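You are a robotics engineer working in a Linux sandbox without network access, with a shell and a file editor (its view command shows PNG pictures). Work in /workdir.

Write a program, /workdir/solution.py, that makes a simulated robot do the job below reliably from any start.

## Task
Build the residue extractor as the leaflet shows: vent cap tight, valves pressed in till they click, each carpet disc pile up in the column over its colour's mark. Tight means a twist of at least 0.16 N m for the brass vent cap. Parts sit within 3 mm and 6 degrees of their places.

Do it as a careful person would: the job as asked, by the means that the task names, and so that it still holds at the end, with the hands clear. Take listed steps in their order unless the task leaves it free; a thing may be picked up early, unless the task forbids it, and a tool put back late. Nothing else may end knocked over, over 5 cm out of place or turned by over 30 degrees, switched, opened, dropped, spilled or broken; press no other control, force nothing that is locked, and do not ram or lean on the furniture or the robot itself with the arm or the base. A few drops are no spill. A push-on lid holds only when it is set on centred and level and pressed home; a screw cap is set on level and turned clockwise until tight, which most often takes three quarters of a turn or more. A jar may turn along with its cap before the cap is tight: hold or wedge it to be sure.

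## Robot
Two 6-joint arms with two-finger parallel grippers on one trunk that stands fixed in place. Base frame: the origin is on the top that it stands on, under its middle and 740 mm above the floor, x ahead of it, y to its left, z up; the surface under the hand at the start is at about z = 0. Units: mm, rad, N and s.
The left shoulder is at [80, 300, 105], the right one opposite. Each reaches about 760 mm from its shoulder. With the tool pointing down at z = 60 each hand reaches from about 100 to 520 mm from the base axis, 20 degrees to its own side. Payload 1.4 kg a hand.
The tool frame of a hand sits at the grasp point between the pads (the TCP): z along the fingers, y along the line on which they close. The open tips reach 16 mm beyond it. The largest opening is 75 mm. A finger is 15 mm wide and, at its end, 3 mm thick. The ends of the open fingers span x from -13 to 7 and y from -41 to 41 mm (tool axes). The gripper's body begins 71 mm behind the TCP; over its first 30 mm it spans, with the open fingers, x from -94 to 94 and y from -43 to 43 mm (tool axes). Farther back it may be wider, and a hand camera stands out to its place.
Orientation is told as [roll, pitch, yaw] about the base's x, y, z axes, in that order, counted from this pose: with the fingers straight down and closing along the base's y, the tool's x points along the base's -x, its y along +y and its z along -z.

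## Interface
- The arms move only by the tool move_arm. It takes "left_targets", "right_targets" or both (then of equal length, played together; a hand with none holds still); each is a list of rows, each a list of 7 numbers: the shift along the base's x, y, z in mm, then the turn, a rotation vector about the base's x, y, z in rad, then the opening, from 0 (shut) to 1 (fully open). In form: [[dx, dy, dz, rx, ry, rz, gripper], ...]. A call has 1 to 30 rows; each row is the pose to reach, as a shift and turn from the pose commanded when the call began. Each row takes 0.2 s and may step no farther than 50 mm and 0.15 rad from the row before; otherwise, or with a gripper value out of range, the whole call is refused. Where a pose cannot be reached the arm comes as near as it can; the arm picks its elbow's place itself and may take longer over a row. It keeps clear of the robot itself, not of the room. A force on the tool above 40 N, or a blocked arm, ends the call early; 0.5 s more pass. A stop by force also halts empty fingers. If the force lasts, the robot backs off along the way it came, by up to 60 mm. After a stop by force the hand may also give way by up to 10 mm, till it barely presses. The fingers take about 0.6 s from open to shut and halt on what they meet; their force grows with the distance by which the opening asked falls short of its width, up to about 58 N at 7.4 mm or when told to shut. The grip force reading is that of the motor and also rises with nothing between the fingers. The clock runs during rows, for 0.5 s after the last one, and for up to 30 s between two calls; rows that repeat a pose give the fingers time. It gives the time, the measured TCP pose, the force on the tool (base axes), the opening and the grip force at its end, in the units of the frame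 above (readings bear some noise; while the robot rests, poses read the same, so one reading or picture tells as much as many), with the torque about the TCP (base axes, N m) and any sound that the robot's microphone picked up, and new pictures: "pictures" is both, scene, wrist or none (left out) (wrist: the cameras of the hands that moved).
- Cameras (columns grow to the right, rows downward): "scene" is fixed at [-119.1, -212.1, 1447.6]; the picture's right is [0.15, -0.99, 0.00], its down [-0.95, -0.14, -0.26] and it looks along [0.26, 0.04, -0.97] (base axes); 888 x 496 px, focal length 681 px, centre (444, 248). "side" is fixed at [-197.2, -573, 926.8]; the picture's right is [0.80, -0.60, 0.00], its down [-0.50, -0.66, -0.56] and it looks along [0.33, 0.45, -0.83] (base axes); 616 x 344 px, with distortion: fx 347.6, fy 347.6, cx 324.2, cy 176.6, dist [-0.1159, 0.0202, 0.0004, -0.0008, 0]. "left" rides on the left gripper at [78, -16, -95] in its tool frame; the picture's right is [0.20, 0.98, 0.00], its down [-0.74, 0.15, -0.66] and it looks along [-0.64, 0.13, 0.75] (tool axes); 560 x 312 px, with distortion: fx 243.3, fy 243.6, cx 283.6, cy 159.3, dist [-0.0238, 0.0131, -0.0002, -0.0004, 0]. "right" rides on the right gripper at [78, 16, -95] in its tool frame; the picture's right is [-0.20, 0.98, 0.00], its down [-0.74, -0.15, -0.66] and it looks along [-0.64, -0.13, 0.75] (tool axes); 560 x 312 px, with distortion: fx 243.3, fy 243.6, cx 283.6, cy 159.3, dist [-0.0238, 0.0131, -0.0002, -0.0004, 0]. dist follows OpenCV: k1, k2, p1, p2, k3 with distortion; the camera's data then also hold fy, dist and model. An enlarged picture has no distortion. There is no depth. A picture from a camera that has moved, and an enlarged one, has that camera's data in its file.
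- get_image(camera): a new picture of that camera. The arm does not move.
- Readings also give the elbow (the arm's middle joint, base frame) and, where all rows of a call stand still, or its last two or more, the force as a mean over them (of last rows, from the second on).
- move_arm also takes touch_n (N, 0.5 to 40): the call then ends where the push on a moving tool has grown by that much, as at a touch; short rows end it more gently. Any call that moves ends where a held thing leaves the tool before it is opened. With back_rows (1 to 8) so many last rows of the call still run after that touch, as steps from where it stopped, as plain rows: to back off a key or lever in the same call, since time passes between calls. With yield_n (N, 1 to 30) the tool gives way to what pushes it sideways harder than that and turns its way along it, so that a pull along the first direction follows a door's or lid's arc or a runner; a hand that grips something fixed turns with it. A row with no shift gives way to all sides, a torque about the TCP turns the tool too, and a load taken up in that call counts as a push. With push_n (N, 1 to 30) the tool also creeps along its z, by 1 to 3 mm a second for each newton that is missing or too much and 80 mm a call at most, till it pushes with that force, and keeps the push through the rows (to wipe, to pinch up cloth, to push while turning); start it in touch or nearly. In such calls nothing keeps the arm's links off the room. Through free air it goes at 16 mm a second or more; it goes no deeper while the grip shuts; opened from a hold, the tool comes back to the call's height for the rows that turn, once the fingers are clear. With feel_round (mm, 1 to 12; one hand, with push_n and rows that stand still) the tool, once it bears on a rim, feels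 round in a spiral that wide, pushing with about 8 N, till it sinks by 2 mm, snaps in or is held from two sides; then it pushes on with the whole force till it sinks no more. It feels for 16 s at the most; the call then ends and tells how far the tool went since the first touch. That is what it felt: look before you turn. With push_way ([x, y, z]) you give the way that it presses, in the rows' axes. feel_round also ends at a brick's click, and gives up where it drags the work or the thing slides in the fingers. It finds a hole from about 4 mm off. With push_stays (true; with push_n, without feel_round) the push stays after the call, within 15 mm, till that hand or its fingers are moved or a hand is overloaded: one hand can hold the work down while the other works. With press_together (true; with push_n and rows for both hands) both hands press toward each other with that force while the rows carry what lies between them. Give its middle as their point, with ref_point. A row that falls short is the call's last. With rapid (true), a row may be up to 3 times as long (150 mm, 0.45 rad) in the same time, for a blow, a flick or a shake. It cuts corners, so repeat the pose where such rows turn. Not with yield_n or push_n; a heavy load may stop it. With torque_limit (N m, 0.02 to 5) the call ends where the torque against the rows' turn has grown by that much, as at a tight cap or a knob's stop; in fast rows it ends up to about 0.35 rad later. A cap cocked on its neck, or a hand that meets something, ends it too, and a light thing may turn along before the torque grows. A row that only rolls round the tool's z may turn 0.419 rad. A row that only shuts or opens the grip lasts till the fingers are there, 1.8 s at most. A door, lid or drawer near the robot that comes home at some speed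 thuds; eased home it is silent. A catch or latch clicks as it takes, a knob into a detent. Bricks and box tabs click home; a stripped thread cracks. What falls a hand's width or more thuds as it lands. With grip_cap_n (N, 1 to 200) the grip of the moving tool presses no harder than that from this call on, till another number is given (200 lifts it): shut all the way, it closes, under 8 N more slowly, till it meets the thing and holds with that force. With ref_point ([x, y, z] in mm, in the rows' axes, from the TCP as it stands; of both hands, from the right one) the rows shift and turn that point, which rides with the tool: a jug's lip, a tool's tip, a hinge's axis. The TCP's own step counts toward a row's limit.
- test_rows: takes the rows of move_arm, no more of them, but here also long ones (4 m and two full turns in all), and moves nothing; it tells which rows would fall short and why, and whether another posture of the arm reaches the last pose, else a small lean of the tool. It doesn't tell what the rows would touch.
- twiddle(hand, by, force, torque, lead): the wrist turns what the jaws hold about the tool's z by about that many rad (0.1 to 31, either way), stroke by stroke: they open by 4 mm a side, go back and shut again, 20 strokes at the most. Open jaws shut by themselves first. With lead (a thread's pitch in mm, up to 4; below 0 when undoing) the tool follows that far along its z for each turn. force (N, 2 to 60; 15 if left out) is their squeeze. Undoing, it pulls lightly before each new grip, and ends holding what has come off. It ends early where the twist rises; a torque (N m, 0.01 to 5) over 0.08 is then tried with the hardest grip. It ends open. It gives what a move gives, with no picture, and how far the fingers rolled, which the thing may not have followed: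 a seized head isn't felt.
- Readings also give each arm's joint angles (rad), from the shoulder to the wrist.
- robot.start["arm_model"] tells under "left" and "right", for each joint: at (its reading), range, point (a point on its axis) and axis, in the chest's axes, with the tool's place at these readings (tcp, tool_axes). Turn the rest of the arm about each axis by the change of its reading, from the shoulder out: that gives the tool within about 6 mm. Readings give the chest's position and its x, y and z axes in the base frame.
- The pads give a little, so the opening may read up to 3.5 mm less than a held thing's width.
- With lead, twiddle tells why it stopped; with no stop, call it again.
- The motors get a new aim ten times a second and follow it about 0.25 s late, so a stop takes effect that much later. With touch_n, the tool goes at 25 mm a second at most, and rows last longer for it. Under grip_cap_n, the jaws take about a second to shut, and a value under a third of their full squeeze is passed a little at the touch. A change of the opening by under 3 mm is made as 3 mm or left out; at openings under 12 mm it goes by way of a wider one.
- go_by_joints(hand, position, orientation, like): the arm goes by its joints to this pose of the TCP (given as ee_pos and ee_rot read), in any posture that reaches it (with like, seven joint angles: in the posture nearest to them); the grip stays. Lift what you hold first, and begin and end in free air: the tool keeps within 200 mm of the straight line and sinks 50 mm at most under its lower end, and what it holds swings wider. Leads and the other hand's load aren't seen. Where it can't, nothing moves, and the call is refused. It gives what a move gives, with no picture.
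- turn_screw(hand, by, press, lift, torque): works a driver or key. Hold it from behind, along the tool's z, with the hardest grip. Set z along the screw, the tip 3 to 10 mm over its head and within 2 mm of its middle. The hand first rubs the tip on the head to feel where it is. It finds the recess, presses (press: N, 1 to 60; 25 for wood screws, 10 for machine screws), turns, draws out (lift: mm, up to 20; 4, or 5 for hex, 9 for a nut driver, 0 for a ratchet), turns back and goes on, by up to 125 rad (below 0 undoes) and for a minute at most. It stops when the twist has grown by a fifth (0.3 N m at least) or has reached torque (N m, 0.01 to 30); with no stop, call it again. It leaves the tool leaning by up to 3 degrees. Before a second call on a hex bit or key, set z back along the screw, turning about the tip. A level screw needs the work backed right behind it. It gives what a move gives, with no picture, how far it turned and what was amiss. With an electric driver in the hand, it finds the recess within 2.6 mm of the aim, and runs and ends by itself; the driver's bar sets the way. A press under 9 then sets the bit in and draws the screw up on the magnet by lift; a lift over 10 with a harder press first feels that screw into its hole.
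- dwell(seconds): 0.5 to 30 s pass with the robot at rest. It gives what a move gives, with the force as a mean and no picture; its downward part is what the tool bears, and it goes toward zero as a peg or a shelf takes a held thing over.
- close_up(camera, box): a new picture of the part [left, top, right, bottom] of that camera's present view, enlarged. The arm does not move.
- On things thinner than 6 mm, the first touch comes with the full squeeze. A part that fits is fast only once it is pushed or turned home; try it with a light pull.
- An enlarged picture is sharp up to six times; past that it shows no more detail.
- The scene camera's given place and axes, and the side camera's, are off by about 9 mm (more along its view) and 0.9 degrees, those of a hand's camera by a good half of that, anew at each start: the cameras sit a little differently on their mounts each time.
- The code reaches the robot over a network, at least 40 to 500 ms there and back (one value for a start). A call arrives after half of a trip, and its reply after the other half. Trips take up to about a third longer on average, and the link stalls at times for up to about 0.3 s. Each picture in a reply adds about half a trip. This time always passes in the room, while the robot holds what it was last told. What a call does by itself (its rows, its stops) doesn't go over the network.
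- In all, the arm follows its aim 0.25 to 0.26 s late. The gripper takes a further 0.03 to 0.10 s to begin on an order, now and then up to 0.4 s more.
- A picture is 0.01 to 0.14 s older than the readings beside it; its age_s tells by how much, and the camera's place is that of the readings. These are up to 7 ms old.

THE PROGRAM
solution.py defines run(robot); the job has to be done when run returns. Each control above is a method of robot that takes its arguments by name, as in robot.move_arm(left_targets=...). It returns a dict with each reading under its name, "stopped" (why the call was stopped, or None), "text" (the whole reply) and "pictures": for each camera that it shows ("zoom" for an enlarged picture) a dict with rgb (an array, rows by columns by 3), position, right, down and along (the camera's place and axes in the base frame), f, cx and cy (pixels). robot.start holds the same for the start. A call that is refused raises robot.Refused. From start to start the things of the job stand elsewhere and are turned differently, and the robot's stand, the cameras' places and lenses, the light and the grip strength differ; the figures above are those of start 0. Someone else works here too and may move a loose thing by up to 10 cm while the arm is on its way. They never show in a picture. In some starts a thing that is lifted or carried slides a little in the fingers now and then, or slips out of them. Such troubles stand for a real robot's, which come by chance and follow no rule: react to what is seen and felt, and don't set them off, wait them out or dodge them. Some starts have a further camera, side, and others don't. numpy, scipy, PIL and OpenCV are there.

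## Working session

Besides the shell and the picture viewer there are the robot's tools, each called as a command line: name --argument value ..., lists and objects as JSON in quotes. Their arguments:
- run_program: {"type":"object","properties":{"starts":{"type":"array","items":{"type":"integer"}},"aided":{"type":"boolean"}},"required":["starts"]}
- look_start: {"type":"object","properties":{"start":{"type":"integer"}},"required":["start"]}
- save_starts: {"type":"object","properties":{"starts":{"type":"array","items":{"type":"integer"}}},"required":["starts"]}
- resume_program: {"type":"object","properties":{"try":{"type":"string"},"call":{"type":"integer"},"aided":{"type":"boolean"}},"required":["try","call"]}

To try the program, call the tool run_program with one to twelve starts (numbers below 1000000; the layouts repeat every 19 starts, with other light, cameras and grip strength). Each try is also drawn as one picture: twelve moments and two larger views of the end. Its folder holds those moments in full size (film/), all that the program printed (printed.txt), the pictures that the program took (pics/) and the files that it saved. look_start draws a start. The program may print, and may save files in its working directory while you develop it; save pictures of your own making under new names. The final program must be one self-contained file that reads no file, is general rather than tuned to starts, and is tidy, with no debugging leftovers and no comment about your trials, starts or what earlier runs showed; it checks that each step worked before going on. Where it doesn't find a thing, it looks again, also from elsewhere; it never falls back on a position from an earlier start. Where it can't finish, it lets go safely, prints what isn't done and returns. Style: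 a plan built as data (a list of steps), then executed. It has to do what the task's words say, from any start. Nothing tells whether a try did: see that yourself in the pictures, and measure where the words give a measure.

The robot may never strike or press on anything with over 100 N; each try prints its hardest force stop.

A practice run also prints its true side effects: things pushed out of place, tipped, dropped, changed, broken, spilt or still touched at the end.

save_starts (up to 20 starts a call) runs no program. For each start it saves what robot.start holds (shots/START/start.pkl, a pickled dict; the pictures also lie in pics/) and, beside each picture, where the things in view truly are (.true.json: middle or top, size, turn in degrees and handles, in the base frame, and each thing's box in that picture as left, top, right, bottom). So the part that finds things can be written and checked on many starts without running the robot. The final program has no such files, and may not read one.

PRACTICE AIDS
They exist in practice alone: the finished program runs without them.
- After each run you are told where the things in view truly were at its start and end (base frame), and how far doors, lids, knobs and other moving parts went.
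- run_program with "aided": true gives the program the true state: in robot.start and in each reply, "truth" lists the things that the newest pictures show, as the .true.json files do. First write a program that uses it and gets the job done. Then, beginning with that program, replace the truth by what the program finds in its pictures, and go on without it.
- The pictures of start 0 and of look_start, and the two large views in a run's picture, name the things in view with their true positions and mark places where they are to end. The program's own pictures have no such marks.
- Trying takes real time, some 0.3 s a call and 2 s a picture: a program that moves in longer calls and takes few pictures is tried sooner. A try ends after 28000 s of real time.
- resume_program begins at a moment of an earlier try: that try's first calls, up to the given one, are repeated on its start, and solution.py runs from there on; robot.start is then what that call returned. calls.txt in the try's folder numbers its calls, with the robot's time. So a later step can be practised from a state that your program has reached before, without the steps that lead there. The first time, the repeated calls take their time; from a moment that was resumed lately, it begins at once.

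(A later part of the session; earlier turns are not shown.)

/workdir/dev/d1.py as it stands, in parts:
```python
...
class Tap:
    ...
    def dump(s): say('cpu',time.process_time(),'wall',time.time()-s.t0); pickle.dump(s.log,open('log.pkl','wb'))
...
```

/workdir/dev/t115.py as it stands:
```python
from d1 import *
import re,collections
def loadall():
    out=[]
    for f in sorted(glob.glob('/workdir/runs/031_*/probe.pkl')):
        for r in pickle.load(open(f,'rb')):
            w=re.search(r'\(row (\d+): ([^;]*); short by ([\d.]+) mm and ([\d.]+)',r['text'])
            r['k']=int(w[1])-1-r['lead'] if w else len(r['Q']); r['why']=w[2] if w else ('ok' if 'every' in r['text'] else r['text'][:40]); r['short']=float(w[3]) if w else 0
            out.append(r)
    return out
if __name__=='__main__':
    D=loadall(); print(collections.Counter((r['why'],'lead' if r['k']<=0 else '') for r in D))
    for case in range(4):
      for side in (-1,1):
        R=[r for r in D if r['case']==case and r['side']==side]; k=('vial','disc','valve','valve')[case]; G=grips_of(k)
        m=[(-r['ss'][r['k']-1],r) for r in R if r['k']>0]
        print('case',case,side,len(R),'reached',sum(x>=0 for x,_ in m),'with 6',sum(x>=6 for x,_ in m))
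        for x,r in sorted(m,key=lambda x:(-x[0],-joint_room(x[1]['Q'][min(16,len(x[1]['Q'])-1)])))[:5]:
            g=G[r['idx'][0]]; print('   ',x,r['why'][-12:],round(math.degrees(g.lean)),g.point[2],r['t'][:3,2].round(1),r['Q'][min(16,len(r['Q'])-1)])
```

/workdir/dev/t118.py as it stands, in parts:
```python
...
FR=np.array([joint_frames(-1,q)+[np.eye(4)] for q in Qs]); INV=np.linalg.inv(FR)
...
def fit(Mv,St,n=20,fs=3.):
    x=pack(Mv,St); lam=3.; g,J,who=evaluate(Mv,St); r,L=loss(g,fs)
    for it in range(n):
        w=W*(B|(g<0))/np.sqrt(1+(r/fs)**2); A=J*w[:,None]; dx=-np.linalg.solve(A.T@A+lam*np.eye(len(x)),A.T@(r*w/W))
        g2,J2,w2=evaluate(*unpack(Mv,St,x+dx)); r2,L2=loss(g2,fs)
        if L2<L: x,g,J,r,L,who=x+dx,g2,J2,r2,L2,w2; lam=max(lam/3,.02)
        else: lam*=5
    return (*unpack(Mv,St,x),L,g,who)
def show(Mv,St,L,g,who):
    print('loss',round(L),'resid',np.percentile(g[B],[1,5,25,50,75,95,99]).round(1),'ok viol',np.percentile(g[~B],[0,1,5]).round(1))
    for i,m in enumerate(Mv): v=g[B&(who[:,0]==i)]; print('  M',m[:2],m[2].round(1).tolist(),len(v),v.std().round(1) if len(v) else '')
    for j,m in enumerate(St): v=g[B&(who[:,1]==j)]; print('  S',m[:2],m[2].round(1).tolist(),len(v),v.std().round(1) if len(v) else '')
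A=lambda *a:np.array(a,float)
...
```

```bash
cd /workdir/src; cat p12_work.py p13_fit.py
```

```text
# ------------------------------------------------------------ handling the parts

SQUEEZES = {"rack": 45, "lid": 50, "valve": 55, "disc": 10}
SLIDE = [2.0, 0.1, 2.0, 0.005, 0.06, 0.005]


class Porter:
    """Picks parts up and sets them down, and gets the hands out of trouble."""

    def __init__(self, scout):
        self.scout, self.cell, self.source = scout, scout.cell, None

    def look(self, names, things, points, margin=12.0):
        """Fits things in enlarged pictures of some points, and returns those that were seen."""
        views = [self.cell.zoom(name, points, margin) for name in names]
        return {thing for view in views for thing in things if self.cell.observe(view, thing)}

    def reach(self, hand, thing, grip, stance):
        """Brings the open fingers down around a part, and returns its pose as the grip takes it."""
        cell = self.cell
        cell.park(cell.other(hand))
        cell.travel(hand, solve_joints(hand.side, stance.above), stance.opening)
        if thing.parent:
            cell.take_bearings(cell.picture(hand.name))
            self.look([hand.name], [thing.parent, thing], thing.points, 25)
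        else:
            self.scout.recheck(hand, thing)
        part = turned_like(thing.kind, thing.pose, stance.part)
        change = twist_between(stance.part, part, thing.centre)
        stance = replace(stance, tool=part @ grip.pose)
        if thing not in cell.things or norm(change[:3]) > 20 or norm(change[3:]) > 0.3:
            raise Trouble(f"the {thing.kind} is no longer where it was")
        over_table = lowest_point(carry_balls(stance.tool, finger_balls(round(stance.opening))))
        if crowding(Space(cell, hand, [thing]), stance, 0.0) == math.inf or over_table < -0.5:
            raise Trouble(f"there is no room for the fingers at the {thing.kind}")
        hand.glide(hand.line(stance.above, shifted(stance.tool, UP * np.clip(7 - over_table, 0, 4))))
        return self.centre_on(hand, thing, grip, part)

    def centre_on(self, hand, thing, grip, part):
        """Steers the fingers, which are around a part already, to their exact place on it."""
        def miss():
            place = hand.pose[:3, 3]
            return place, twist_between(hand.pose, turned_like(thing.kind, thing.pose, part) @ grip.pose, place)

        for _ in range(3):
            points = thing.points if thing.small else carry(hand.pose, [(0, 45, 25), (0, -45, 25), (0, 0, -10)])
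            if thing not in self.look([hand.name], [thing], points):
                self.look([hand.name], [thing], points, 40)
            shift = miss()[1][:3]
            if norm(shift) > 20 or abs(shift @ hand.pose[:3, 1]) > (hand.opening - grip.width) / 2 + 3:
                raise Trouble(f"the fingers have missed the {thing.kind}")
            if hand.steer(miss, np.diag([1.2, 1.2, 1.0, 25, 25, 25])) and norm(shift) < 7:
                break
        return turned_like(thing.kind, thing.pose, part)

    def pinch(self, hand, thing, grip, squeeze):
        hand.set_fingers(0, squeeze)
        if not -5 < hand.opening - grip.width < 3:
            raise Trouble(f"the fingers did not close on the {thing.kind} as they should")

    def pick(self, trip):
        hand, thing, grip = trip.hand, trip.thing, trip.grip
        part = self.reach(hand, thing, grip, trip.take)
        self.pinch(hand, thing, grip, SQUEEZES.get(thing.kind, 20))
        local, self.source = inverse(hand.pose) @ part, None if thing.parent else part
        hold, across = carry(local, grip.point), local[:3, :3] @ grip.pose[:3, 1]
        centring = np.r_[0, -hold[1], 0, rotation_vector(swing(across, [0, 1, 0]))]
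        thing.put(hand.pose @ nudged(local, centring, hold), IN_FINGERS, hand.wrist)
        hand.load, hand.load_width = thing, grip.width
        hand.glide(hand.line(shifted(hand.pose, UP * trip.take.rise)), hold=1)

    def bring(self, hand, stance):
        """Carries the load to above a stance, and allows for its having slid on the way."""
        self.cell.travel(hand, solve_joints(hand.side, stance.above))
        if hand.opening < hand.load_width - 6:
            raise Trouble(f"the {hand.load.kind} has slipped out of the fingers")
        self.cell.filter.loosen(hand.load.slot, SLIDE)

    def move_load(self, hand, goal, **options):
        """Moves the load in a straight line to a pose."""
        tool = turned_like(hand.load.kind, goal, hand.load.pose) @ inverse(hand.load.local)
        hand.glide(hand.line(tool, step=6.0), **options)

    def let_go(self, hand, stance):
        hand.set_fingers(stance.opening)
        hand.load, hand.load_width = None, 0.0

    def withdraw(self, hand, rise):
        hand.glide(hand.line(shifted(hand.pose, UP * rise)), hold=2)

    def set_down(self, hand, stance):
        cell, thing = self.cell, hand.load
        self.bring(hand, stance)
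        cell.take_bearings(cell.picture(hand.name))
        self.look([hand.name], [thing], thing.points)
        self.move_load(hand, shifted(stance.part, -UP), free=False)
        self.let_go(hand, stance)
        thing.put(*settled(thing))
        self.withdraw(hand, stance.rise)
        self.scout.confirm(hand.name, thing, SURE_MERIT)

    def set_aside(self, hand):
        """Puts the load back or on a free place, held as it is; failing that, lets go just over one."""
        cell, thing = self.cell, hand.load
        cell.park(cell.other(hand))
        grip, space = Grip(inverse(thing.local), hand.load_width), Space(cell, hand)
        places = [(poses, prices) for _, poses, prices in shelves(cell, thing.kind)]
        if self.source is not None:
            places.append((equivalents(thing.kind, self.source), 0.3))
        depth = max(FINGER_TIP, (hand.load_balls[:, 2] + hand.load_balls[:, 3]).max())
        hanging = [turn(2, yaw) @ frame(UP * depth, FINGERS_DOWN) @ thing.local for yaw in np.arange(0, 6.2, 0.524)]
        anyhow = [(shifted(np.array(hanging), spot), 0.0) for spot in free_spots(cell, thing.kind)]
        for options, height in ((places, 0), (places, 8), (places, 20), (anyhow, 3), (anyhow, 30)):
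            berths = [Berth(space, [grip], shifted(poses, UP * height), prices, gaps=(6.0, 3.0))
                      for poses, prices in options]
            stances = [berth.stance(0) for berth in sorted(berths, key=lambda berth: berth.costs[0])[:20]]
            for stance in sorted((each for each in stances if each.cost < math.inf), key=lambda each: each.cost)[:6]:
                stance = stance.raised(space, hand.load_balls)
                if space.route(hand.joints, solve_joints(hand.side, stance.above), grip.width, hand.load_balls):
                    with hand.trying(stance.tool):
                        return self.set_down(hand, stance)
        raise Trouble(f"there is no place to put the {thing.kind} down")

    def back_off(self, hand):
        """Raises a hand till it and its load are clear of everything."""
        rise = Space(self.cell, hand).headroom(hand.pose, hand.opening, hand.load_balls)
        if rise:
            hand.glide(hand.line(shifted(hand.pose, UP * rise)), free=False)

    def write_off(self, hand):
        """Notes that the load is gone, most likely to somewhere under the hand."""
        thing, hand.load, hand.load_width = hand.load, None, 0.0
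        thing.put(*settled(thing))
        self.scout.forget(thing)
        self.scout.doubt(thing.centre, 80)

    def recover(self, failures=0):
        """Leaves both hands empty and parked. The more often that has failed, the less choosy it is."""
        for hand in self.cell.hands:
            hand.take_aim()
            hand.wrist.loosen()
            if hand.pose[2, 3] < PARTS_HEIGHT:
                self.scout.doubt(hand.pose[:3, 3], 40)
            if hand.load:
                hand.set_fingers(0 if failures < 4 else hand.load_width + 12)
            if hand.load and (hand.grip or hand.opening < max(hand.load_width - 6, 2)):
                self.write_off(hand)
            if not hand.load and hand.grip == 0:
                hand.set_fingers(hand.opening + 12)
            if failures == 2:
                hand.glide(spaced(hand.joints, hand.joints - np.eye(6)[1] * 0.15, 0.03), free=False)
            self.back_off(hand)
        for hand in self.cell.hands:
            if hand.load:
                self.set_aside(hand)
        for hand in self.cell.hands * 2:
            with suppress(Trouble):
                self.cell.park(hand)


def settled(thing):
    """The pose in which a part would come to rest on the table under it, and its sigmas."""
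    pose, place = thing.pose, thing.centre * [1, 1, 0]
    tilt = min(RESTING_TILTS.get(thing.kind, (0,)),
               key=lambda tilt: abs(tilt - math.degrees(angle_between(pose[:3, 2], UP))))
    x, y, _ = pose[:3, 2 if tilt % 180 else 0]
    return shifted(resting(thing.kind, tilt, math.atan2(y, x)), place), ON_TABLE
# ---------------------------------------------------------------- assembling

HOVER, NEAR = 14.0, 3.0
USUAL_PUSH, HARDEST_PUSH = 22.0, 32.0
CAP_TWIST, CAP_SQUEEZE, MOST_STROKES = 0.26, 38, 20
MOST_LEAN = {"rack": 0.035, "lid": 0.035, "valve": 0.2, "disc": 0.2}


@dataclass(frozen=True)
class Seat:
    """Where a part goes: in at a point of the part in another seat, or of the base.

    The fingers let go at one depth under that point, and the part sits within a range of depths.
    """
    kind: str
    on: "Seat"
    entry: tuple
    let_go: float
    depths: tuple
    snaps: bool = False
    pile: str = None

    def rests_on(self, other):
        return self == other or bool(self.on) and self.on.rests_on(other)


class Fitter:
    """Puts the parts into their seats and fastens them."""

    def __init__(self, scout):
        self.scout, self.cell, self.porter = scout, scout.cell, Porter(scout)
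        self.filled, self.fastened, self.doubted = {}, set(), None

    def supports(self, seat):
        """The things under a seat, from the base upward."""
        return self.supports(seat.on) + [self.filled[seat.on]] if seat.on else self.cell.all_of("base")

    def entry(self, seat, depth=0.0):
        return self.supports(seat)[-1].pose @ frame(np.subtract(seat.entry, UP * depth))

    def placing(self, seat, thing):
        """How far a part is off the middle of its seat's mouth, how much it leans, and how deep it is in."""
        local = inverse(turned_like(seat.kind, self.entry(seat), thing.pose)) @ thing.pose
        at_mouth = carry(local, UP * np.clip(-local[2, 3], 0, 12))
        return norm(at_mouth[:2]), norm(rotation_vector(local[:3, :3])), -local[2, 3]

    def sits(self, seat, thing, depths):
        aside, lean, depth = self.placing(seat, thing)
        return aside < 2.5 and lean < MOST_LEAN.get(thing.kind, 0.1) and depths[0] < depth < depths[1]

    def vacate(self, seat):
        for other in [other for other in self.filled if other.rests_on(seat)]:
            thing = self.filled.pop(other)
            self.fastened.discard(other)
            if other != seat and thing in self.cell.things:
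                self.scout.forget(thing)

    def candidates(self, seat):
        """The parts that could go into a seat; one that sits badly in it comes first."""
        things = self.cell.all_of(seat.kind)
        if seat.pile:
            names = name_piles([thing.pile for thing in things])
            things = [thing for thing, name in zip(things, names) if name == seat.pile]
        things = [thing for thing in things if thing not in self.filled.values()]
        return [thing for thing in things if thing.parent] or things

    def audit(self):
        """Looks, from the top down, whether the parts under a doubted seat still sit."""
        while self.doubted in self.filled and not self.verify(self.doubted, self.filled[self.doubted]):
            self.vacate(self.doubted)
            self.doubted = self.doubted.on
        self.doubted = None

    def install(self, seat):
        """Makes one trip toward getting a part into a seat."""
        if not self.candidates(seat):
            self.scout.complete()
        things = self.candidates(seat)
        if not things:
            raise Trouble(f"no {seat.kind} was found")
        if things[0].parent and self.verify(seat, things[0]):
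            self.filled[seat] = things[0]
        if seat in self.filled or things[0] not in self.cell.things:
            return
        relay = Relay(self.cell, things, partial(self.berth_at, seat))
        trip = relay.first_trip() or self.clearing_trip(things)
        with trip.hand.trying(trip.take.tool):
            self.porter.pick(trip)
        with trip.hand.trying(trip.put.tool):
            if trip.final:
                self.insert(trip.hand, seat, trip.put)
            else:
                self.porter.set_down(trip.hand, trip.put)

    def berth_at(self, seat, space, grips):
        """The ways to hold a part in its seat. The best have the wrist over it and its foot in sight."""
        poses = equivalents(seat.kind, self.entry(seat, seat.let_go))
        in_tank = max(0.0, carry(self.supports(seat)[0].pose, UP * TANK_RIM)[2] - self.entry(seat)[2, 3])
        prices = [[(3.0 if seat.snaps else 0.6) * max(0.0, (grip.lever / 240) ** 2 - 0.35)
                   + 3.0 * (seat.snaps and grip.lean > 1.6) + 0.5 * max(0.0, 4.5 - grip.tips)]
                  for grip in grips]
        return Berth(space, grips, poses, prices, seat.let_go + HOVER + in_tank, (5.0, 2.5), USUAL_PUSH * seat.snaps)

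    def clearing_trip(self, things):
        """A trip that takes a neighbour away from parts that cannot be got at."""
        def gap(other):
            return min(other.solids.clearance(carry_balls(thing.pose, thing.shape.balls), 90)
                       for thing in things if thing is not other)

        others = [other for other in self.cell.all_of(*HOLDS) if not other.parent and [other] != things]
        for other in sorted(others, key=gap)[:4]:
            trip = gap(other) < 90 and Relay(self.cell, [other], away=[thing.centre for thing in things]).first_trip()
            if trip:
                return trip
        for thing in things:
            self.scout.doubt(thing.centre, 40)
        raise Trouble(f"no way was found to bring a {things[0].kind} to its place")

    def watchers(self, hand, seat, stance, sights):
        """Brings the free hand's camera to look at a seat from the side, if it can from a new one;
        names the cameras to use."""
        cell, helper, entry = self.cell, self.cell.other(hand), self.entry(seat)
        own = unit(hand.camera.pose[:3, 3] - entry[:3, 3])
        rim = hand.load.shape.balls[hand.load.shape.balls[:, 2] < 10, :3]
        targets = carry(entry, rim[::1 + len(rim) // 16] + UP * NEAR)
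        tool = turned_like(seat.kind, self.entry(seat, -NEAR), hand.load.pose) @ inverse(hand.load.local)

        def preference(joints, ways):
            return 4 * (ways @ own) ** 2 + sum(5 * (ways @ sight) ** 4 for sight in sights)

        postures = [solve_joints(hand.side, tool), hand.joints, solve_joints(hand.side, stance.tool)]
        postures = [joints for joints in postures if np.isfinite(joints).all()]
        names = [hand.name, helper.name] if cell.face(helper, targets, preference, postures) else [hand.name, *cell.fixed]
        sights.append(unit(cell.lenses[names[1]].eye - entry[:3, 3]))
        for name in names:
            cell.take_bearings(cell.picture(name))
        return names

    def look_at(self, names, seat, thing, margin=12.0):
        """Fits a part and what it goes into in enlarged pictures, and returns what was seen."""
        points = np.vstack([thing.points, carry(self.entry(seat), [(16, 16, 0), (-16, -16, 0), (0, 0, -14)])])
        supports = self.supports(seat)
        return self.porter.look(names, [*supports[-2 if supports[-1].small else -1:], thing], points, margin)

    def look_afresh(self, hand, names, seat, thing, slide):
        """Looks at a part after it has touched its seat, which may have bent the arm and shifted it."""
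        self.cell.filter.loosen(thing.slot, np.multiply(SLIDE, slide))
        hand.wrist.loosen()
        self.look_at(names, seat, thing, 16)
        return self.placing(seat, thing)

    def insert(self, hand, seat, stance):
        """Carries the load to its seat, steers it in under two cameras' eyes, and lets go."""
        cell, porter, thing, support = self.cell, self.porter, hand.load, self.supports(seat)[-1]
        porter.bring(hand, stance)
        cell.filter.loosen(support.slot, np.multiply(support.sigmas, 0.3 if support.parent else 0))
        sights = []
        names = self.watchers(hand, seat, stance, sights)
        self.check_load(hand, names, seat, stance)
        if self.placing(seat, thing)[2] < -2 * HOVER:
            porter.move_load(hand, self.entry(seat, -HOVER))
        for guess in (0, 0, 1.3, -1.3, 2.5, -2.5):
            if self.line_up(hand, names, seat, guess) and self.enter(hand, names, seat):
                break
            hand.take_aim()
            rise = 2 * NEAR + max(0.0, self.placing(seat, thing)[2])
            porter.move_load(hand, shifted(thing.pose, UP * rise), free=False)
            self.look_afresh(hand, names, seat, thing, 1.0)
            names = self.watchers(hand, seat, stance, sights)
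            self.look_at(names, seat, thing)
        else:
            raise Trouble(f"the {seat.kind} would not go in")
        if seat.let_go > 5 and not seat.snaps:
            porter.move_load(hand, self.entry(seat, seat.let_go), free=False)
        porter.let_go(hand, stance)
        self.leave(hand, names, seat, thing, stance)

    def leave(self, hand, names, seat, thing, stance):
        """Draws the open hand off a part in its seat and, unless it has clicked, looks whether it sits."""
        clicked, sigmas = seat in self.fastened, [0.5, 0.5, 3, 0.04, 0.04, 0.01] if thing.small else [1, 1, 3, 0.015, 0.015, 0.01]
        home = self.entry(seat, seat.let_go if clicked else np.mean(seat.depths))
        thing.put(home, np.minimum(sigmas, 0.5) if clicked else sigmas, self.supports(seat)[-1])
        self.filled.pop(seat, None)
        if clicked:
            self.filled[seat] = thing
        self.porter.withdraw(hand, max(stance.rise, 25))
        if not clicked and not self.verify(seat, thing, names):
            raise Trouble(f"the {seat.kind} does not sit right")
        self.filled[seat] = thing

    def check_load(self, hand, names, seat, stance):
        """Checks that the right part is in the hand, held so that it can go in, and its seat is there."""
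        thing, support = hand.load, self.supports(seat)[-1]
        seen = self.look_at(names, seat, thing, 25)
        if not {support, thing} <= seen:
            for each in self.cell.hands:
                each.wrist.loosen()
            self.cell.filter.loosen(thing.slot, np.multiply(SLIDE, 2))
            seen |= self.look_at(names, seat, thing, 50)
        if support not in seen:
            self.doubted = seat.on
            raise Trouble(f"the {support.kind} was not seen under the {seat.kind}")
        if thing not in seen:
            raise Trouble(f"the {seat.kind} has shifted in the fingers")
        if seat.pile:
            self.scout.note_pile(self.cell.zoom(hand.name, thing.points, 40), thing)
            if thing not in self.candidates(seat):
                raise Trouble(f"the disc in the hand is not the {seat.pile} one")
        goal = turned_like(seat.kind, self.entry(seat, seat.let_go), thing.pose)
        space = Space(self.cell, hand, postures=[self.cell.parking(self.cell.other(hand))])
        if crowding(space, replace(stance, tool=goal @ inverse(thing.local), rise=seat.let_go + NEAR), -0.5) == math.inf:
            raise Trouble(f"the {seat.kind} has slid too far in the fingers")

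    def shoulder_swing(self, hand):
        """The twist of the load's foot for each mm that the shoulder alone raises it."""
        twist = joint_twists(hand.side, hand.joints, hand.load.pose[:3, 3])[:, 1]
        return twist / twist[2], 1 / twist[2]

    def line_up(self, hand, names, seat, guess):
        """Steers the load to just over its seat, from where the shoulder alone can lower it in, and tells
        whether it got there. The guess (mm) shifts that place in the direction that is least well seen."""
        thing, swing_up, stuck = hand.load, self.shoulder_swing(hand)[0], 0
        spread = self.cell.filter.relation(thing, self.supports(seat)[-1], thing.pose[:3, 3])[1][:2, :2]
        vague = np.linalg.eigh(spread)[1][:, 1]
        offset = swing_up * NEAR + np.r_[vague * math.copysign(1, vague @ [1, 0.3]) * guess, np.zeros(4)]

        def miss():
            entry, foot = turned_like(seat.kind, self.entry(seat), thing.pose), thing.pose[:3, 3]
            return foot, twist_between(thing.pose, nudged(entry, offset, entry[:3, 3]), foot)

        tolerances = (0.35, 0.35, 1.3, 0.03, 0.03, 0.1) if thing.small else (0.35, 0.35, 1.3, 0.01, 0.01, 0.004)
        scales = (np.eye(6) - np.outer(swing_up - np.eye(6)[2], np.eye(6)[2])) / np.c_[tolerances].T
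        for _ in range(6):
            stuck += not hand.steer(miss, scales)
            self.look_at(names, seat, thing)
            if stuck == 3 or np.abs(scales @ miss()[1]).max() < 1.4:
                break
        return np.abs(scales @ miss()[1]).max() < 5

    def enter(self, hand, names, seat):
        """Lowers the load into the mouth of its seat, pushes it on if it has to snap in, and tells whether it is in."""
        thing = hand.load
        tips = Grip(inverse(thing.local), hand.load_width).tips
        drop = np.clip(tips, 2.0, min(seat.let_go + 1, 5.0)) - self.placing(seat, thing)[2]
        hand.dip(-max(drop, 1.0) * self.shoulder_swing(hand)[1])
        aside, lean, depth = self.look_afresh(hand, names, seat, thing, 0.5)
        if seat.snaps and depth > 0.3 and aside < 2.5 and lean < 0.15:
            if self.bear_down(hand, thing):
                self.fastened.add(seat)
                return True
            aside, lean, depth = self.look_afresh(hand, names, seat, thing, 1.0)
        return (depth > np.clip(tips - 2.5, 0.6, 2.0) and aside < min(3.5, 0.7 + 0.8 * depth)
                and lean < 1.2 * MOST_LEAN.get(thing.kind, 0.1))

    def bear_down(self, hand, thing):
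        """Pushes a gripped part straight down with growing force, and tells whether it clicked.
        The push ends early if the part goes down too easily or off to the side."""
        cell, start, shift, force = self.cell, hand.pose, np.zeros(3), 0.0
        foot, cell.sounds = carry(inverse(start), thing.pose[:3, 3]), ""
        give = joint_twists(hand.side, hand.joints, start[:3, 3])[:3] @ hand.bias(hand.joints, UP, foot)
        with suppress(Trouble):
            while force < HARDEST_PUSH and shift[2] > -8 - 0.8 * force and norm(shift[:2]) < 10:
                clicked, force = cell.heard_click(), force + min(3.0, 20 / norm(give))
                goal = solve_joints(hand.side, shifted(start, UP * (shift[2] - 1)))
                hand.glide([goal], hold=2, free=False, force=-UP * force, point=foot, relax=False)
                shift = carry(hand.pose, foot) - carry(start, foot)
                if clicked:
                    break
        hand.take_aim()
        return cell.heard_click()

    def press_home(self, seat):
        """Takes a fresh grip on a valve that stands in its port, and pushes till it clicks."""
        cell, porter, thing, grips = self.cell, self.porter, self.filled[seat], grips_of(seat.kind)
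        options = []
        for hand in cell.hands:
            berth = self.berth_at(seat, Space(cell, hand, [thing], postures=[cell.parking(cell.other(hand))]), grips)
            options += [(berth.stance(index).cost + grips[index].cost, hand, grips[index], berth.stance(index))
                        for index in np.argsort(berth.costs)[:12]]
        cost, hand, grip, stance = min(options, key=lambda option: option[0])
        if cost == math.inf:
            raise Trouble(f"no hand can press the {seat.kind}")
        with hand.trying(stance.tool):
            porter.reach(hand, thing, grip, stance)
            porter.pinch(hand, thing, grip, SQUEEZES[seat.kind])
            if self.bear_down(hand, thing):
                self.fastened.add(seat)
            hand.set_fingers(stance.opening)
            self.leave(hand, [hand.name], seat, thing, stance)
            if self.placing(seat, thing)[2] < seat.let_go - 0.6:
                raise Trouble(f"the {seat.kind} has not clicked")
        self.fastened.add(seat)

    def verify(self, seat, thing, names=(), depths=None):
        """Looks, if need be from other sides, whether a part sits in its seat."""
        cell, seen = self.cell, False
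        for attempt in range(3 if names else 2):
            if attempt or not names:
                hand = self.scout.visit(thing.centre, thing.sights[-3:])
                names = [hand.name] if hand else cell.fixed
                cell.filter.loosen(thing.slot, [0.5, 0.5, 2, 0.02, 0.02, 0.005])
            if thing in self.look_at(names, seat, thing, 20):
                seen = True
                if self.sits(seat, thing, depths or seat.depths):
                    return True
        if not seen and thing in cell.things:
            self.scout.forget(thing)
        return False

    def best_stroke(self, cap):
        """The hand, grip and turns of the cap (clockwise) for the longest stroke with little lean."""
        cell, best = self.cell, (-math.inf, None, None, None)
        angles = np.arange(0, -4 * np.pi, -np.pi / 24)
        spins = np.array([turn(2, angle) for angle in angles])
        for grip, hand in itertools.product(sorted(grips_of("cap"), key=lambda grip: grip.lean), cell.hands):
            penalty = 2 * grip.lean + grip.cost
            if grip.lean > 1 or 3.3 - penalty < best[0]:
                continue
            space = Space(cell, hand, [cap], postures=[cell.parking(cell.other(hand))])
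            tools = frame(cap.pose[:3, 3]) @ spins @ grip.pose
            joints, above = (solve_joints(hand.side, shifted(tools, UP * height)) for height in (0, 25))
            good = (joint_room(joints) > 0.2) & (joint_room(above) > 0.05)
            good[good] = [space.clearance(each, grip.width + 14) > 3 for each in joints[good]]
            for first in np.flatnonzero(good[:48]):
                count = min(26, int(np.argmin(np.r_[good[first:], False])))
                score = count * np.pi / 24 - penalty - posture_cost(hand, joints[first:first + count]).mean()
                if count > 4 and score > best[0]:
                    best = (score, hand, grip, spins[first:first + count])
        if not best[1]:
            raise Trouble("no hand can turn the cap")
        return best[1:]

    def screw_tight(self, seat):
        """Turns the cap stroke by stroke, till two strokes in a row end at the wanted twist."""
        cell, porter, cap = self.cell, self.porter, self.filled[seat]
        hand, grip, spins = self.best_stroke(cap)
        start = frame(cap.pose[:3, 3]) @ spins[0]
        stance = Stance(0.0, start @ grip.pose, start, 25.0, grip.width + 14)
        porter.reach(hand, cap, grip, stance)
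        stops = []
        while stops[-2:] != [True, True]:
            if len(stops) * len(spins) > 26 * MOST_STROKES:
                raise Trouble("the cap does not get tight")
            porter.pinch(hand, cap, grip, CAP_SQUEEZE)
            path = solve_joints(hand.side, frame(cap.pose[:3, 3]) @ spins @ grip.pose)
            stops.append(self.stroke(hand, path))
            hand.set_fingers(stance.opening)
            cell.filter.loosen(cap.slot, [0.1, 0.1, 1.0, 0.01, 0.01, 0])
            hand.glide(path[np.argmin(norm(path - hand.joints, axis=1))::-1])
            self.look_at([hand.name], seat, cap, 25)
            porter.centre_on(hand, cap, grip, start)
        porter.withdraw(hand, stance.rise)
        if not self.verify(seat, cap, [hand.name], (9.3, 13)):
            if cap not in cell.things or not self.sits(seat, cap, seat.depths):
                self.vacate(seat)
            raise Trouble("the cap is not screwed down")
        self.fastened.add(seat)

    @staticmethod
    def stroke(hand, path):
        """One clockwise stroke under a light push; tells whether the twist has ended it."""
        try:
            hand.glide(path[1:], hold=2, free=False, force=-3 * UP, torque_limit=CAP_TWIST)
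        except Trouble as trouble:
            if "torque grew" not in str(trouble):
                raise
            hand.take_aim()
            return True
        return False
```

```bash
cd /workdir/dev; python - <<'E'
from t115 import *
D=loadall()
seen=set()
for r in D:
    if r['why'] not in seen:
        seen.add(r['why']); print(r['text'][:700]); print('--')
E
cat > t119.py <<'E'
from t118 import *
Mv=[(6,2,A(0,34,5,20)),(6,2,A(-3,48,-58,26)),(6,2,A(-82,52,-61,22)),(6,2,A(-46,47,-62,27)),(6,2,A(-28,39,-30,24)),(6,2,A(0,44,-28,20)),(6,0,A(84,17,-112,25)),(6,0,A(-79,7,-114,30)),(3,0,A(-70,4,78,33))]
St=[(7,0,A(48,-378,44,48,-222,44,18)),(7,0,A(72,-378,44,72,-222,44,18)),(7,0,A(20,-26,37,20,26,37,14)),(7,0,A(14,0,82,-190,0,450,12)),(1,0,A(6,-5,32,-43,8,255,31)),(0,0,A(0,0,0,31,2,-2,27))]
cur=fit(Mv,St,30,6); cur=fit(*cur[:2],40,3); show(*cur); pickle.dump(cur,open('/tmp/fitc.pkl','wb'))
E
python t119.py
```

```text
right hand would fall short: row 20, 21, 22, 23, 24, 25, 26, 27, 28, 29, 30 (row 20: the arm would meet the robot's body; short by 4.0 mm and 0.0 rad; no clear posture reaches the last pose from here; it does with the tool turned by [-0.244, 0.0, 0.105] rad about the base axes)
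--
every row is in reach
--
right hand would fall short: row 8, 9, 10, 11, 12, 13, 14, 15, 16, 17, 18, 19, 20, 21, 22, 23, 24, 25, 26, 27, 28, 29, 30 (row 8: joint 6 at its end (1 is at the shoulder); short by 27.0 mm and 2.88 rad; no clear posture reaches the last pose from here; it does with the tool turned by [-0.419, -0.175, -0.262] rad about the base axes)
--
right hand would fall short: row 7, 8, 9, 10, 11, 12, 13, 14, 15, 16, 17, 18, 19, 20, 21, 22, 23, 24, 25, 26, 27, 28, 29, 30 (row 7: joint 4 at its end (1 is at the shoulder); short by 33.0 mm and 3.264 rad; no clear posture reaches the last pose from here; it does with the tool turned by [0.332, -0.297, 0.279] rad about the base axes)
--
right hand would fall short: row 28, 29, 30 (row 28: the arm would meet the other arm; short by 5.0 mm and 0.0 rad; no clear posture reaches the last pose from here)
--
right hand would fall short: row 8, 9, 10, 11, 12, 13, 14, 15, 16, 17, 18, 19, 20, 21, 22, 23, 24, 25, 26, 27, 28, 29, 30 (row 8: joint 4, 6 at its end (1 is at the shoulder); short by 28.0 mm and 2.688 rad; no clear posture reaches the last pose from here; it does with the tool turned by [0.297, 0.401, -0.14] rad about the base axes)
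--
loss 7941 resid [-6.7 -3.9 -1.3  0.1  1.6  4.1  6. ] ok viol [-8.9 -6.2 -2.8]
  M (6, 2) [0.0, 34.7, 7.3, 20.2] 351 2.2
  M (6, 2) [-3.4, 52.4, -63.4, 24.0] 903 2.3
  M (6, 2) [-82.5, 52.8, -63.6, 23.0] 341 3.6
  M (6, 2) [-47.9, 35.7, -63.2, 39.7] 366 2.7
  M (6, 2) [-31.3, 35.9, -32.2, 28.5] 119 2.4
  M (6, 2) [-0.3, 46.3, -34.1, 20.3] 471 1.7
  M (6, 0) [82.3, 17.1, -113.6, 27.1] 812 2.6
  M (6, 0) [-70.6, 12.1, -83.9, 37.5] 37 2.7
  M (3, 0) [-79.3, 5.7, 73.9, 35.1] 38 3.9
  S (7, 0) [57.0, -373.2, 42.8, 58.9, -222.4, 40.7, 26.8] 296 2.9
  S (7, 0) [66.3, -373.1, 45.5, 68.6, -223.8, 44.8, 23.4] 771 2.8
  S (7, 0) [15.4, -13.9, 31.2, 17.1, 4.2, 35.6, 24.6] 257 2.8
  S (7, 0) [8.6, -1.0, 85.2, -186.7, 8.3, 451.7, 12.9] 257 3.2
  S (1, 0) [7.9, -5.6, 31.4, -41.6, 11.3, 255.1, 29.9] 497 2.1
  S (0, 0) [-4.8, 23.0, -3.5, 25.5, 1.5, -1.6, 30.8] 1360 2.2
```

```bash
cd /workdir/dev; cat > t120.py <<'E'
from t118 import *
def build(x):
    half=x[:24].reshape(6,4); cam=x[24:28]; wm=x[28:31]; bar=x[31:35]; ft=x[35:38]; tr=x[38:40]; ua=x[40:44]; tu=x[44:47]; dr=x[47]
    hull=np.vstack([half,half*[1,-1,1,1],cam,np.array([(-44,0,-105,34),(-44,0,-135,34),(-86,0,-103,20),(-44,0,-166,40)])+[0,0,0,dr]])
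    static=np.array([(bar[0],-300+y,bar[1],bar[2]) for y in np.linspace(-bar[3],bar[3],11)]+[(ft[0],0,ft[1],ft[2])]+[(tr[0]-0.38*z,0,z,tr[1]) for z in range(75,480,20)])
    upper=np.array([(ua[0]+(ua[1]-ua[0])*t,0,ua[2]+(255-ua[2])*t,ua[3]) for t in np.linspace(0,1,12)])
    return hull,np.array([(wm[0],0,wm[1],wm[2]),(-60,0,245,36)]),static,upper,np.array([(tu[0],0,0,tu[1]),(0,0,0,tu[2])])
def W4(F,b): return np.einsum('nij,bj->nbi',F[:,:3,:3],b[:,:3])+F[:,None,:3,3]
def gap(x):
    hull,wm,static,upper,tur=build(x)
    P=np.concatenate([W4(FR[:,6],hull),W4(FR[:,3],wm[:1])],1); r=np.r_[hull[:,3],wm[0,3]]
    Q=np.concatenate([W4(FR[:,7],static),W4(FR[:,1],upper),W4(FR[:,0],tur)],1); s=np.r_[static[:,3],upper[:,3],tur[:,3]]
    D=np.sqrt(np.maximum((P**2).sum(2)[:,:,None]+(Q**2).sum(2)[:,None]-2*P@Q.transpose(0,2,1),0))-r[:,None]-s
    return D.min((1,2))
x0=np.r_[0,35,7,20, 0,46,-34,20, -3,52,-63,24, -31,36,-32,28, -48,36,-63,40, -82,53,-64,23, 82,17,-114,27, -75,74,34, 62,44,28,74, 15,33,27, 33,18, 8,-42,31,30, 25,31,33, 0.]
def res(x): g=gap(x); return np.r_[np.where(B,g,np.minimum(g,0))*W,(x-x0)*.3]
if __name__=='__main__':
    r=least_squares(res,x0,loss='cauchy',f_scale=3,max_nfev=25,diff_step=None,x_scale=1.); x=r.x.round()
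    print(x[:24].reshape(6,4),x[24:]); g=gap(x); print(np.percentile(g[B],[0,1,5,25,50,75,95,99,100]).round(1),np.percentile(g[~B],[0,1,5]).round(1)); np.save('/tmp/x120.npy',x)
E
time python t120.py
```

```text
[[ -1.  35.   9.  19.]
 [  0.  47. -34.  19.]
 [ -2.  54. -65.  22.]
 [-32.  38. -28.  24.]
 [-49.  26. -64.  49.]
 [-85.  55. -64.  20.]] [  80.   19. -114.   28.  -76.   69.   38.   60.   43.   31.   70.    1.   34.   41.   41.   10.   11.  -36.   30.   28.   25.   32.   33.    3.]
[-22.2  -9.2  -4.6  -1.5   0.1   1.9   4.7   6.7  11.1] [-11.   -8.1  -2.4]
real	1m15.901s
user	1m8.590s
sys	0m8.072s
```

```bash
cd /workdir; rm -rf src_bak5; cp -r src src_bak5; cd dev; grep -n "KEEP_OUT\|objection\|STAND" ../src/*.py | grep -v "^../src/p5"; cat t102.py; cat t50.py; cat d2.py
```

```text
../src/p10_scout.py:45:        return Solids.join([STAND] + [thing.solids for thing in self.cell.things]).clearance(balls) < -1.5
../src/p10_scout.py:315:        free = Solids.join([STAND] + [thing.solids for thing in self.cell.all_of("base", "leaflet")])
../src/p11_carry.py:188:    return (1 - room / 9) ** 2 + (space.hand.objection(path[::-1], stance.opening) if near_body else 0.0)
../src/p11_carry.py:193:    solids = Solids.join([STAND] + [thing.solids for thing in cell.things if not thing.held])
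../src/p7_hand.py:119:    def objection(self, path, opening):
../src/p8_planner.py:24:        self.solids = Solids.join([STAND] + [thing.solids for thing in cell.things
../src/p8_planner.py:41:        body = 7 + min(ball_gap(hand, np.vstack([KEEP_OUT, links[:6], self.other[:3]])), ball_gap(links[5:], KEEP_OUT))
../src/p9_cell.py:107:        groups = [STAND.pick(STAND.heights(view.eye[None]).max(0)[:, 0] > 100).grown(slack / 2)]
../src/p9_cell.py:231:        screens = Solids.join([STAND, other.solids_at([*postures, other.joints][0])] + [
from d1 import *
import sys,collections
def why(c,t,hands=None):
    grips=grips_of(t.kind)
    for h in hands or c.hands:
        sp=Space(c,h,[t],postures=[c.parking(c.other(h))]); b=Berth(sp,grips,equivalents(t.kind,t.pose))
        J=solve_joints(h.side,b.tools); R=h.room(J)
        ok=np.argwhere(np.isfinite(b.rough)); cnt=collections.Counter(); best=[]
        for g,p in ok[np.random.default_rng(0).permutation(len(ok))[:300]]:
            G=np.min([sp.gaps(solve_joints(h.side,shifted(b.tools[g,p],UP*z)),grips[g].width+8,floor=False) for z in (0,15,30)],0)
            cnt[['things','floor','body','other','walls'][G.argmin()] if G.min()<.8 else 'ok']+=1
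            best.append((G.min(),G.round(0),round(math.degrees(grips[g].lean)),J[g,p].round(2)))
        print(h.name,fmt(t),'in range',(R>0.06).sum(),'best room',np.nanmax(R).round(2),'rough ok',len(ok),dict(cnt))
        for x in sorted(best,key=lambda x:-x[0])[:2]: print('    ',*x[1:])
if __name__=='__main__':
    job=pickle.load(open(f'{rundir(sys.argv[1])}/cp/{int(sys.argv[2]):04d}.pkl','rb')); c=job.cell
    for t in c.all_of(sys.argv[3]):
        if not t.parent: why(c,t)
from d1 import *
import d1,sys
from multiprocessing import Pool
NT=[0]
def permits(h,path,op):
    NT[0]+=1; return 0 if min(Space(h.cell,h,postures=[h.cell.parking(h.cell.other(h))]).gaps(q,op)[2] for q in path)>float(os.environ.get('GAP',5)) else math.inf
S.Hand.objection=permits
def load(d):
    lay=int(d.split('start')[1])%19
    if os.path.exists(d+'/scout.pkl'):
        s=pickle.load(open(d+'/scout.pkl','rb')); c=s.cell; s.unsettled=False
        T=truth_of(lay); c.things=[t for t in c.things if t.kind not in('rack','lid','vial','column','disc')]
        for tt in T:
            k,p=truthpose(tt)
            if k=='valve': continue
            if k in RESTING_TILTS and tt['tilt']>60: p=shifted(resting(k,min(RESTING_TILTS[k],key=lambda x:abs(x-tt['tilt'])),np.radians(tt['yaw'])),np.array(tt['centre'])*[1,1,0])
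            t=Thing(c.filter,k,p,[1]*3+[.01]*3); c.things.append(t)
            if k=='disc': t.pile=np.array(TINTS[tt['name'].split()[0]])
        return s
    s=pickle.load(open(sorted(glob.glob(d+'/cp/*.pkl'))[0],'rb')).scout
    for t in s.cell.all_of('cap'): t.put(shifted(resting('cap',0),t.centre*[1,1,0]),t.sigmas)
    return s
def setq(h,q): h.wrist.joints=h.wrist.reading_for(q); h.wrist.correct(np.zeros(30))
def dry(s,name):
    for h in s.cell.hands: h.mishaps=[]
    s.cell.room.widen([t.centre for t in s.cell.things if t.small],35)
    c=s.cell; F=Fitter(s); out=[]; NT[0]=0; t0=time.process_time(); n=0
    def pick(tr):
        setq(c.other(tr.hand),c.parking(c.other(tr.hand))); F.tr=tr
        out.append(f'{tr.thing.kind[:3]}{tr.hand.name[0].upper()}{"" if tr.final else "~"}{math.degrees(tr.grip.lean):.0f}:{tr.take.cost:.1f}+{tr.put.cost:.1f}')
    def end(h,st): setq(h,solve_joints(h.side,st.above))
    def set_down(h,st): F.tr.thing.put(st.part,[1]*6); F.tr.thing.put(*settled(F.tr.thing)); end(h,st)
    def insert(h,seat,st): t=F.tr.thing; t.put(F.entry(seat,np.mean(seat.depths)),[1]*6,F.supports(seat)[-1]); F.filled[seat]=t; end(h,st); seat.snaps and F.fastened.add(seat)
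    def reach(h,t,g,st): out.append(f'[{h.name[0].upper()}{math.degrees(g.lean):.0f}:{st.cost:.1f}]'); end(h,st); raise StopIteration
    F.porter.pick=pick; F.porter.set_down=set_down; F.insert=insert; F.porter.reach=reach; s.complete=lambda:0
    bs=F.best_stroke
    def best(cap): r=bs(cap); out.append(f'stroke{len(r[2])}'); return r
    F.best_stroke=best; bad=0
    for st in make_plan(PILES):
        for i in range(7):
            if st.is_done(F): break
            try: st.skill(F,st.seat); n+=1
            except StopIteration:
                F.fastened.add(st.seat); t=F.filled[st.seat]; t.put(F.entry(st.seat,11),[1]*6,t.parent)
            except Trouble as e:
                out.append(f'\n   !!{st.title}: {e} {[fmt(t) for t in F.candidates(st.seat)]}\n'); bad=1
                if st.skill is Fitter.install:
                    t=(F.candidates(st.seat) or [Thing(c.filter,st.seat.kind,np.eye(4),[1]*6)])[0]; t.put(F.entry(st.seat,np.mean(st.seat.depths)),[1]*6,F.supports(st.seat)[-1]); F.filled[st.seat]=t
                else: F.fastened.add(st.seat)
        else: out.append('\n !!LOOP\n')
    return f'{name} trips {n} tests {NT[0]} cpu {time.process_time()-t0:.0f} '+' '.join(out)
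def job(d):
    try: return dry(load(d),d.split('/')[-1]+f' L{int(d.split("start")[1])%19}')
    except Exception: return d+traceback.format_exc()[-700:]
if __name__=='__main__':
    for r in Pool(2).imap(job,[d for a in sys.argv[1:] for d in sorted(glob.glob(f'/workdir/runs/{a}*'))]): print(r,flush=True)
from d1 import *
import d1
traced(S.Scout,'recheck','complete','doubt'); traced(S.Scout,'read_marks',result=True)
traced(S.Porter,'set_down','set_aside','back_off','write_off','recover')
traced(S.Fitter,'insert','clearing_trip'); traced(S.Fitter,'enter','verify',result=True)
def wrap(cls,name):
    def deco(g):
        fn=getattr(cls,name); setattr(cls,name,functools.wraps(fn)(lambda *a,**k:g(fn,*a,**k)))
    return deco
_st=S.Fitter.stroke
def stroke(h,p): r=_st(h,p); say('  stroke',len(p),r); return r
S.Fitter.stroke=staticmethod(stroke)
@wrap(S.Fitter,'watchers')
def _(fn,self,h,seat,st,sights): r=fn(self,h,seat,st,sights); say('  watchers',r,sights[-1]); return r
@wrap(S.Hand,'dip')
def _(fn,self,a): q=self.joints; n=d1.TAP.n; fn(self,a); say('    dip',a*1000,'got',(self.joints-q)[1]*1000,'in',d1.TAP.n-n)
@wrap(S.Cell,'miscounted')
def _(fn,self,v,t,m): r=fn(self,v,t,m); r and say('  MISCOUNTED',t); return r
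def deg(v): return np.degrees(v).round(1)
@wrap(S.Porter,'pick')
def _(fn,self,t):
    say('  PICK',t.hand,t.thing,'final' if t.final else 'to '+fmt(t.put.part),'lean',round(math.degrees(t.grip.lean)),'h',t.grip.point[2],'cost',t.take.cost,t.put.cost); return fn(self,t)
@wrap(S.Porter,'pinch')
def _(fn,self,h,t,g,sq):
    try: return fn(self,h,t,g,sq)
    finally: say('    pinch',h.opening,'of',g.width,'F',d1.TAP.last.get(h.name+'_finger_force'))
@wrap(S.Hand,'steer')
def _(fn,self,miss,scales,*a):
    e=miss()[1]; n=d1.TAP.n; r=fn(self,miss,scales,*a); f=miss()[1]; say('    steer',e[:3].round(1),deg(e[3:]),'->',f[:3].round(1),'in',d1.TAP.n-n); return r
@wrap(S.Fitter,'look_at')
def _(fn,self,names,seat,t,*a):
    r=fn(self,names,seat,t,*a); a_,l,d=self.placing(seat,t); say('    placing',t.kind,'aside',a_,'lean',math.degrees(l),'depth',d,'seen',[x.kind for x in r]); return r
@wrap(S.Fitter,'bear_down')
def _(fn,self,h,t):
    p=h.pose; r=fn(self,h,t); say('    pushed',(h.pose-p)[:3,3],self.cell.sounds); return r
@wrap(S.Job,'advance')
def _(fn,self):
    T=d1.TAP; os.makedirs('cp',exist_ok=True)
    if self.plan:
        pickle.dump(self,open(f'cp/{T.n:04d}.pkl','wb'))
        if 'cmp' not in T.__dict__: T.cmp=1; say('missing',self.scout.missing()); compare(self.cell,start_number())
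        say('=====',next((s.title for s in self.open_steps()),'END'),'cpu',time.process_time())
        if STOP(self): return False
    try:
        if not self.plan:
            if self.untidy: self.fitter.porter.recover(self.untidy-1); self.untidy=0
            self.scout.survey(); self.plan=make_plan(self.scout.read_marks()); return True
        return fn(self)
    except Trouble as e: say('  TROUBLE',str(e)); raise
STOP=lambda job:False
def go(robot,resume=None,finish=True):
    tap=Tap(robot)
    try:
        if resume: job=pickle.load(open(resume,'rb')); job.cell.robot=tap; tap.cmp=1
        else: job=Job(tap)
        try: job.work()
        finally:
            if finish: job.finish()
    except Exception: say(traceback.format_exc()); print(traceback.format_exc()[-300:])
    finally: tap.dump()
def trimmed(skip=(),tmax=1e9,tries=5):
    global STOP
    def stop(job):
        job.plan=[s for s in job.plan if s.seat.kind not in skip]
        for s in job.open_steps()[:1]:
            if job.tries.get(s,0)>=tries:
                say('  SKIPPING',s.title); print('SKIP',s.title); job.plan=[p for p in job.plan if not p.seat.rests_on(s.seat)]
        return d1.TAP.t>tmax
    STOP=stop
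```

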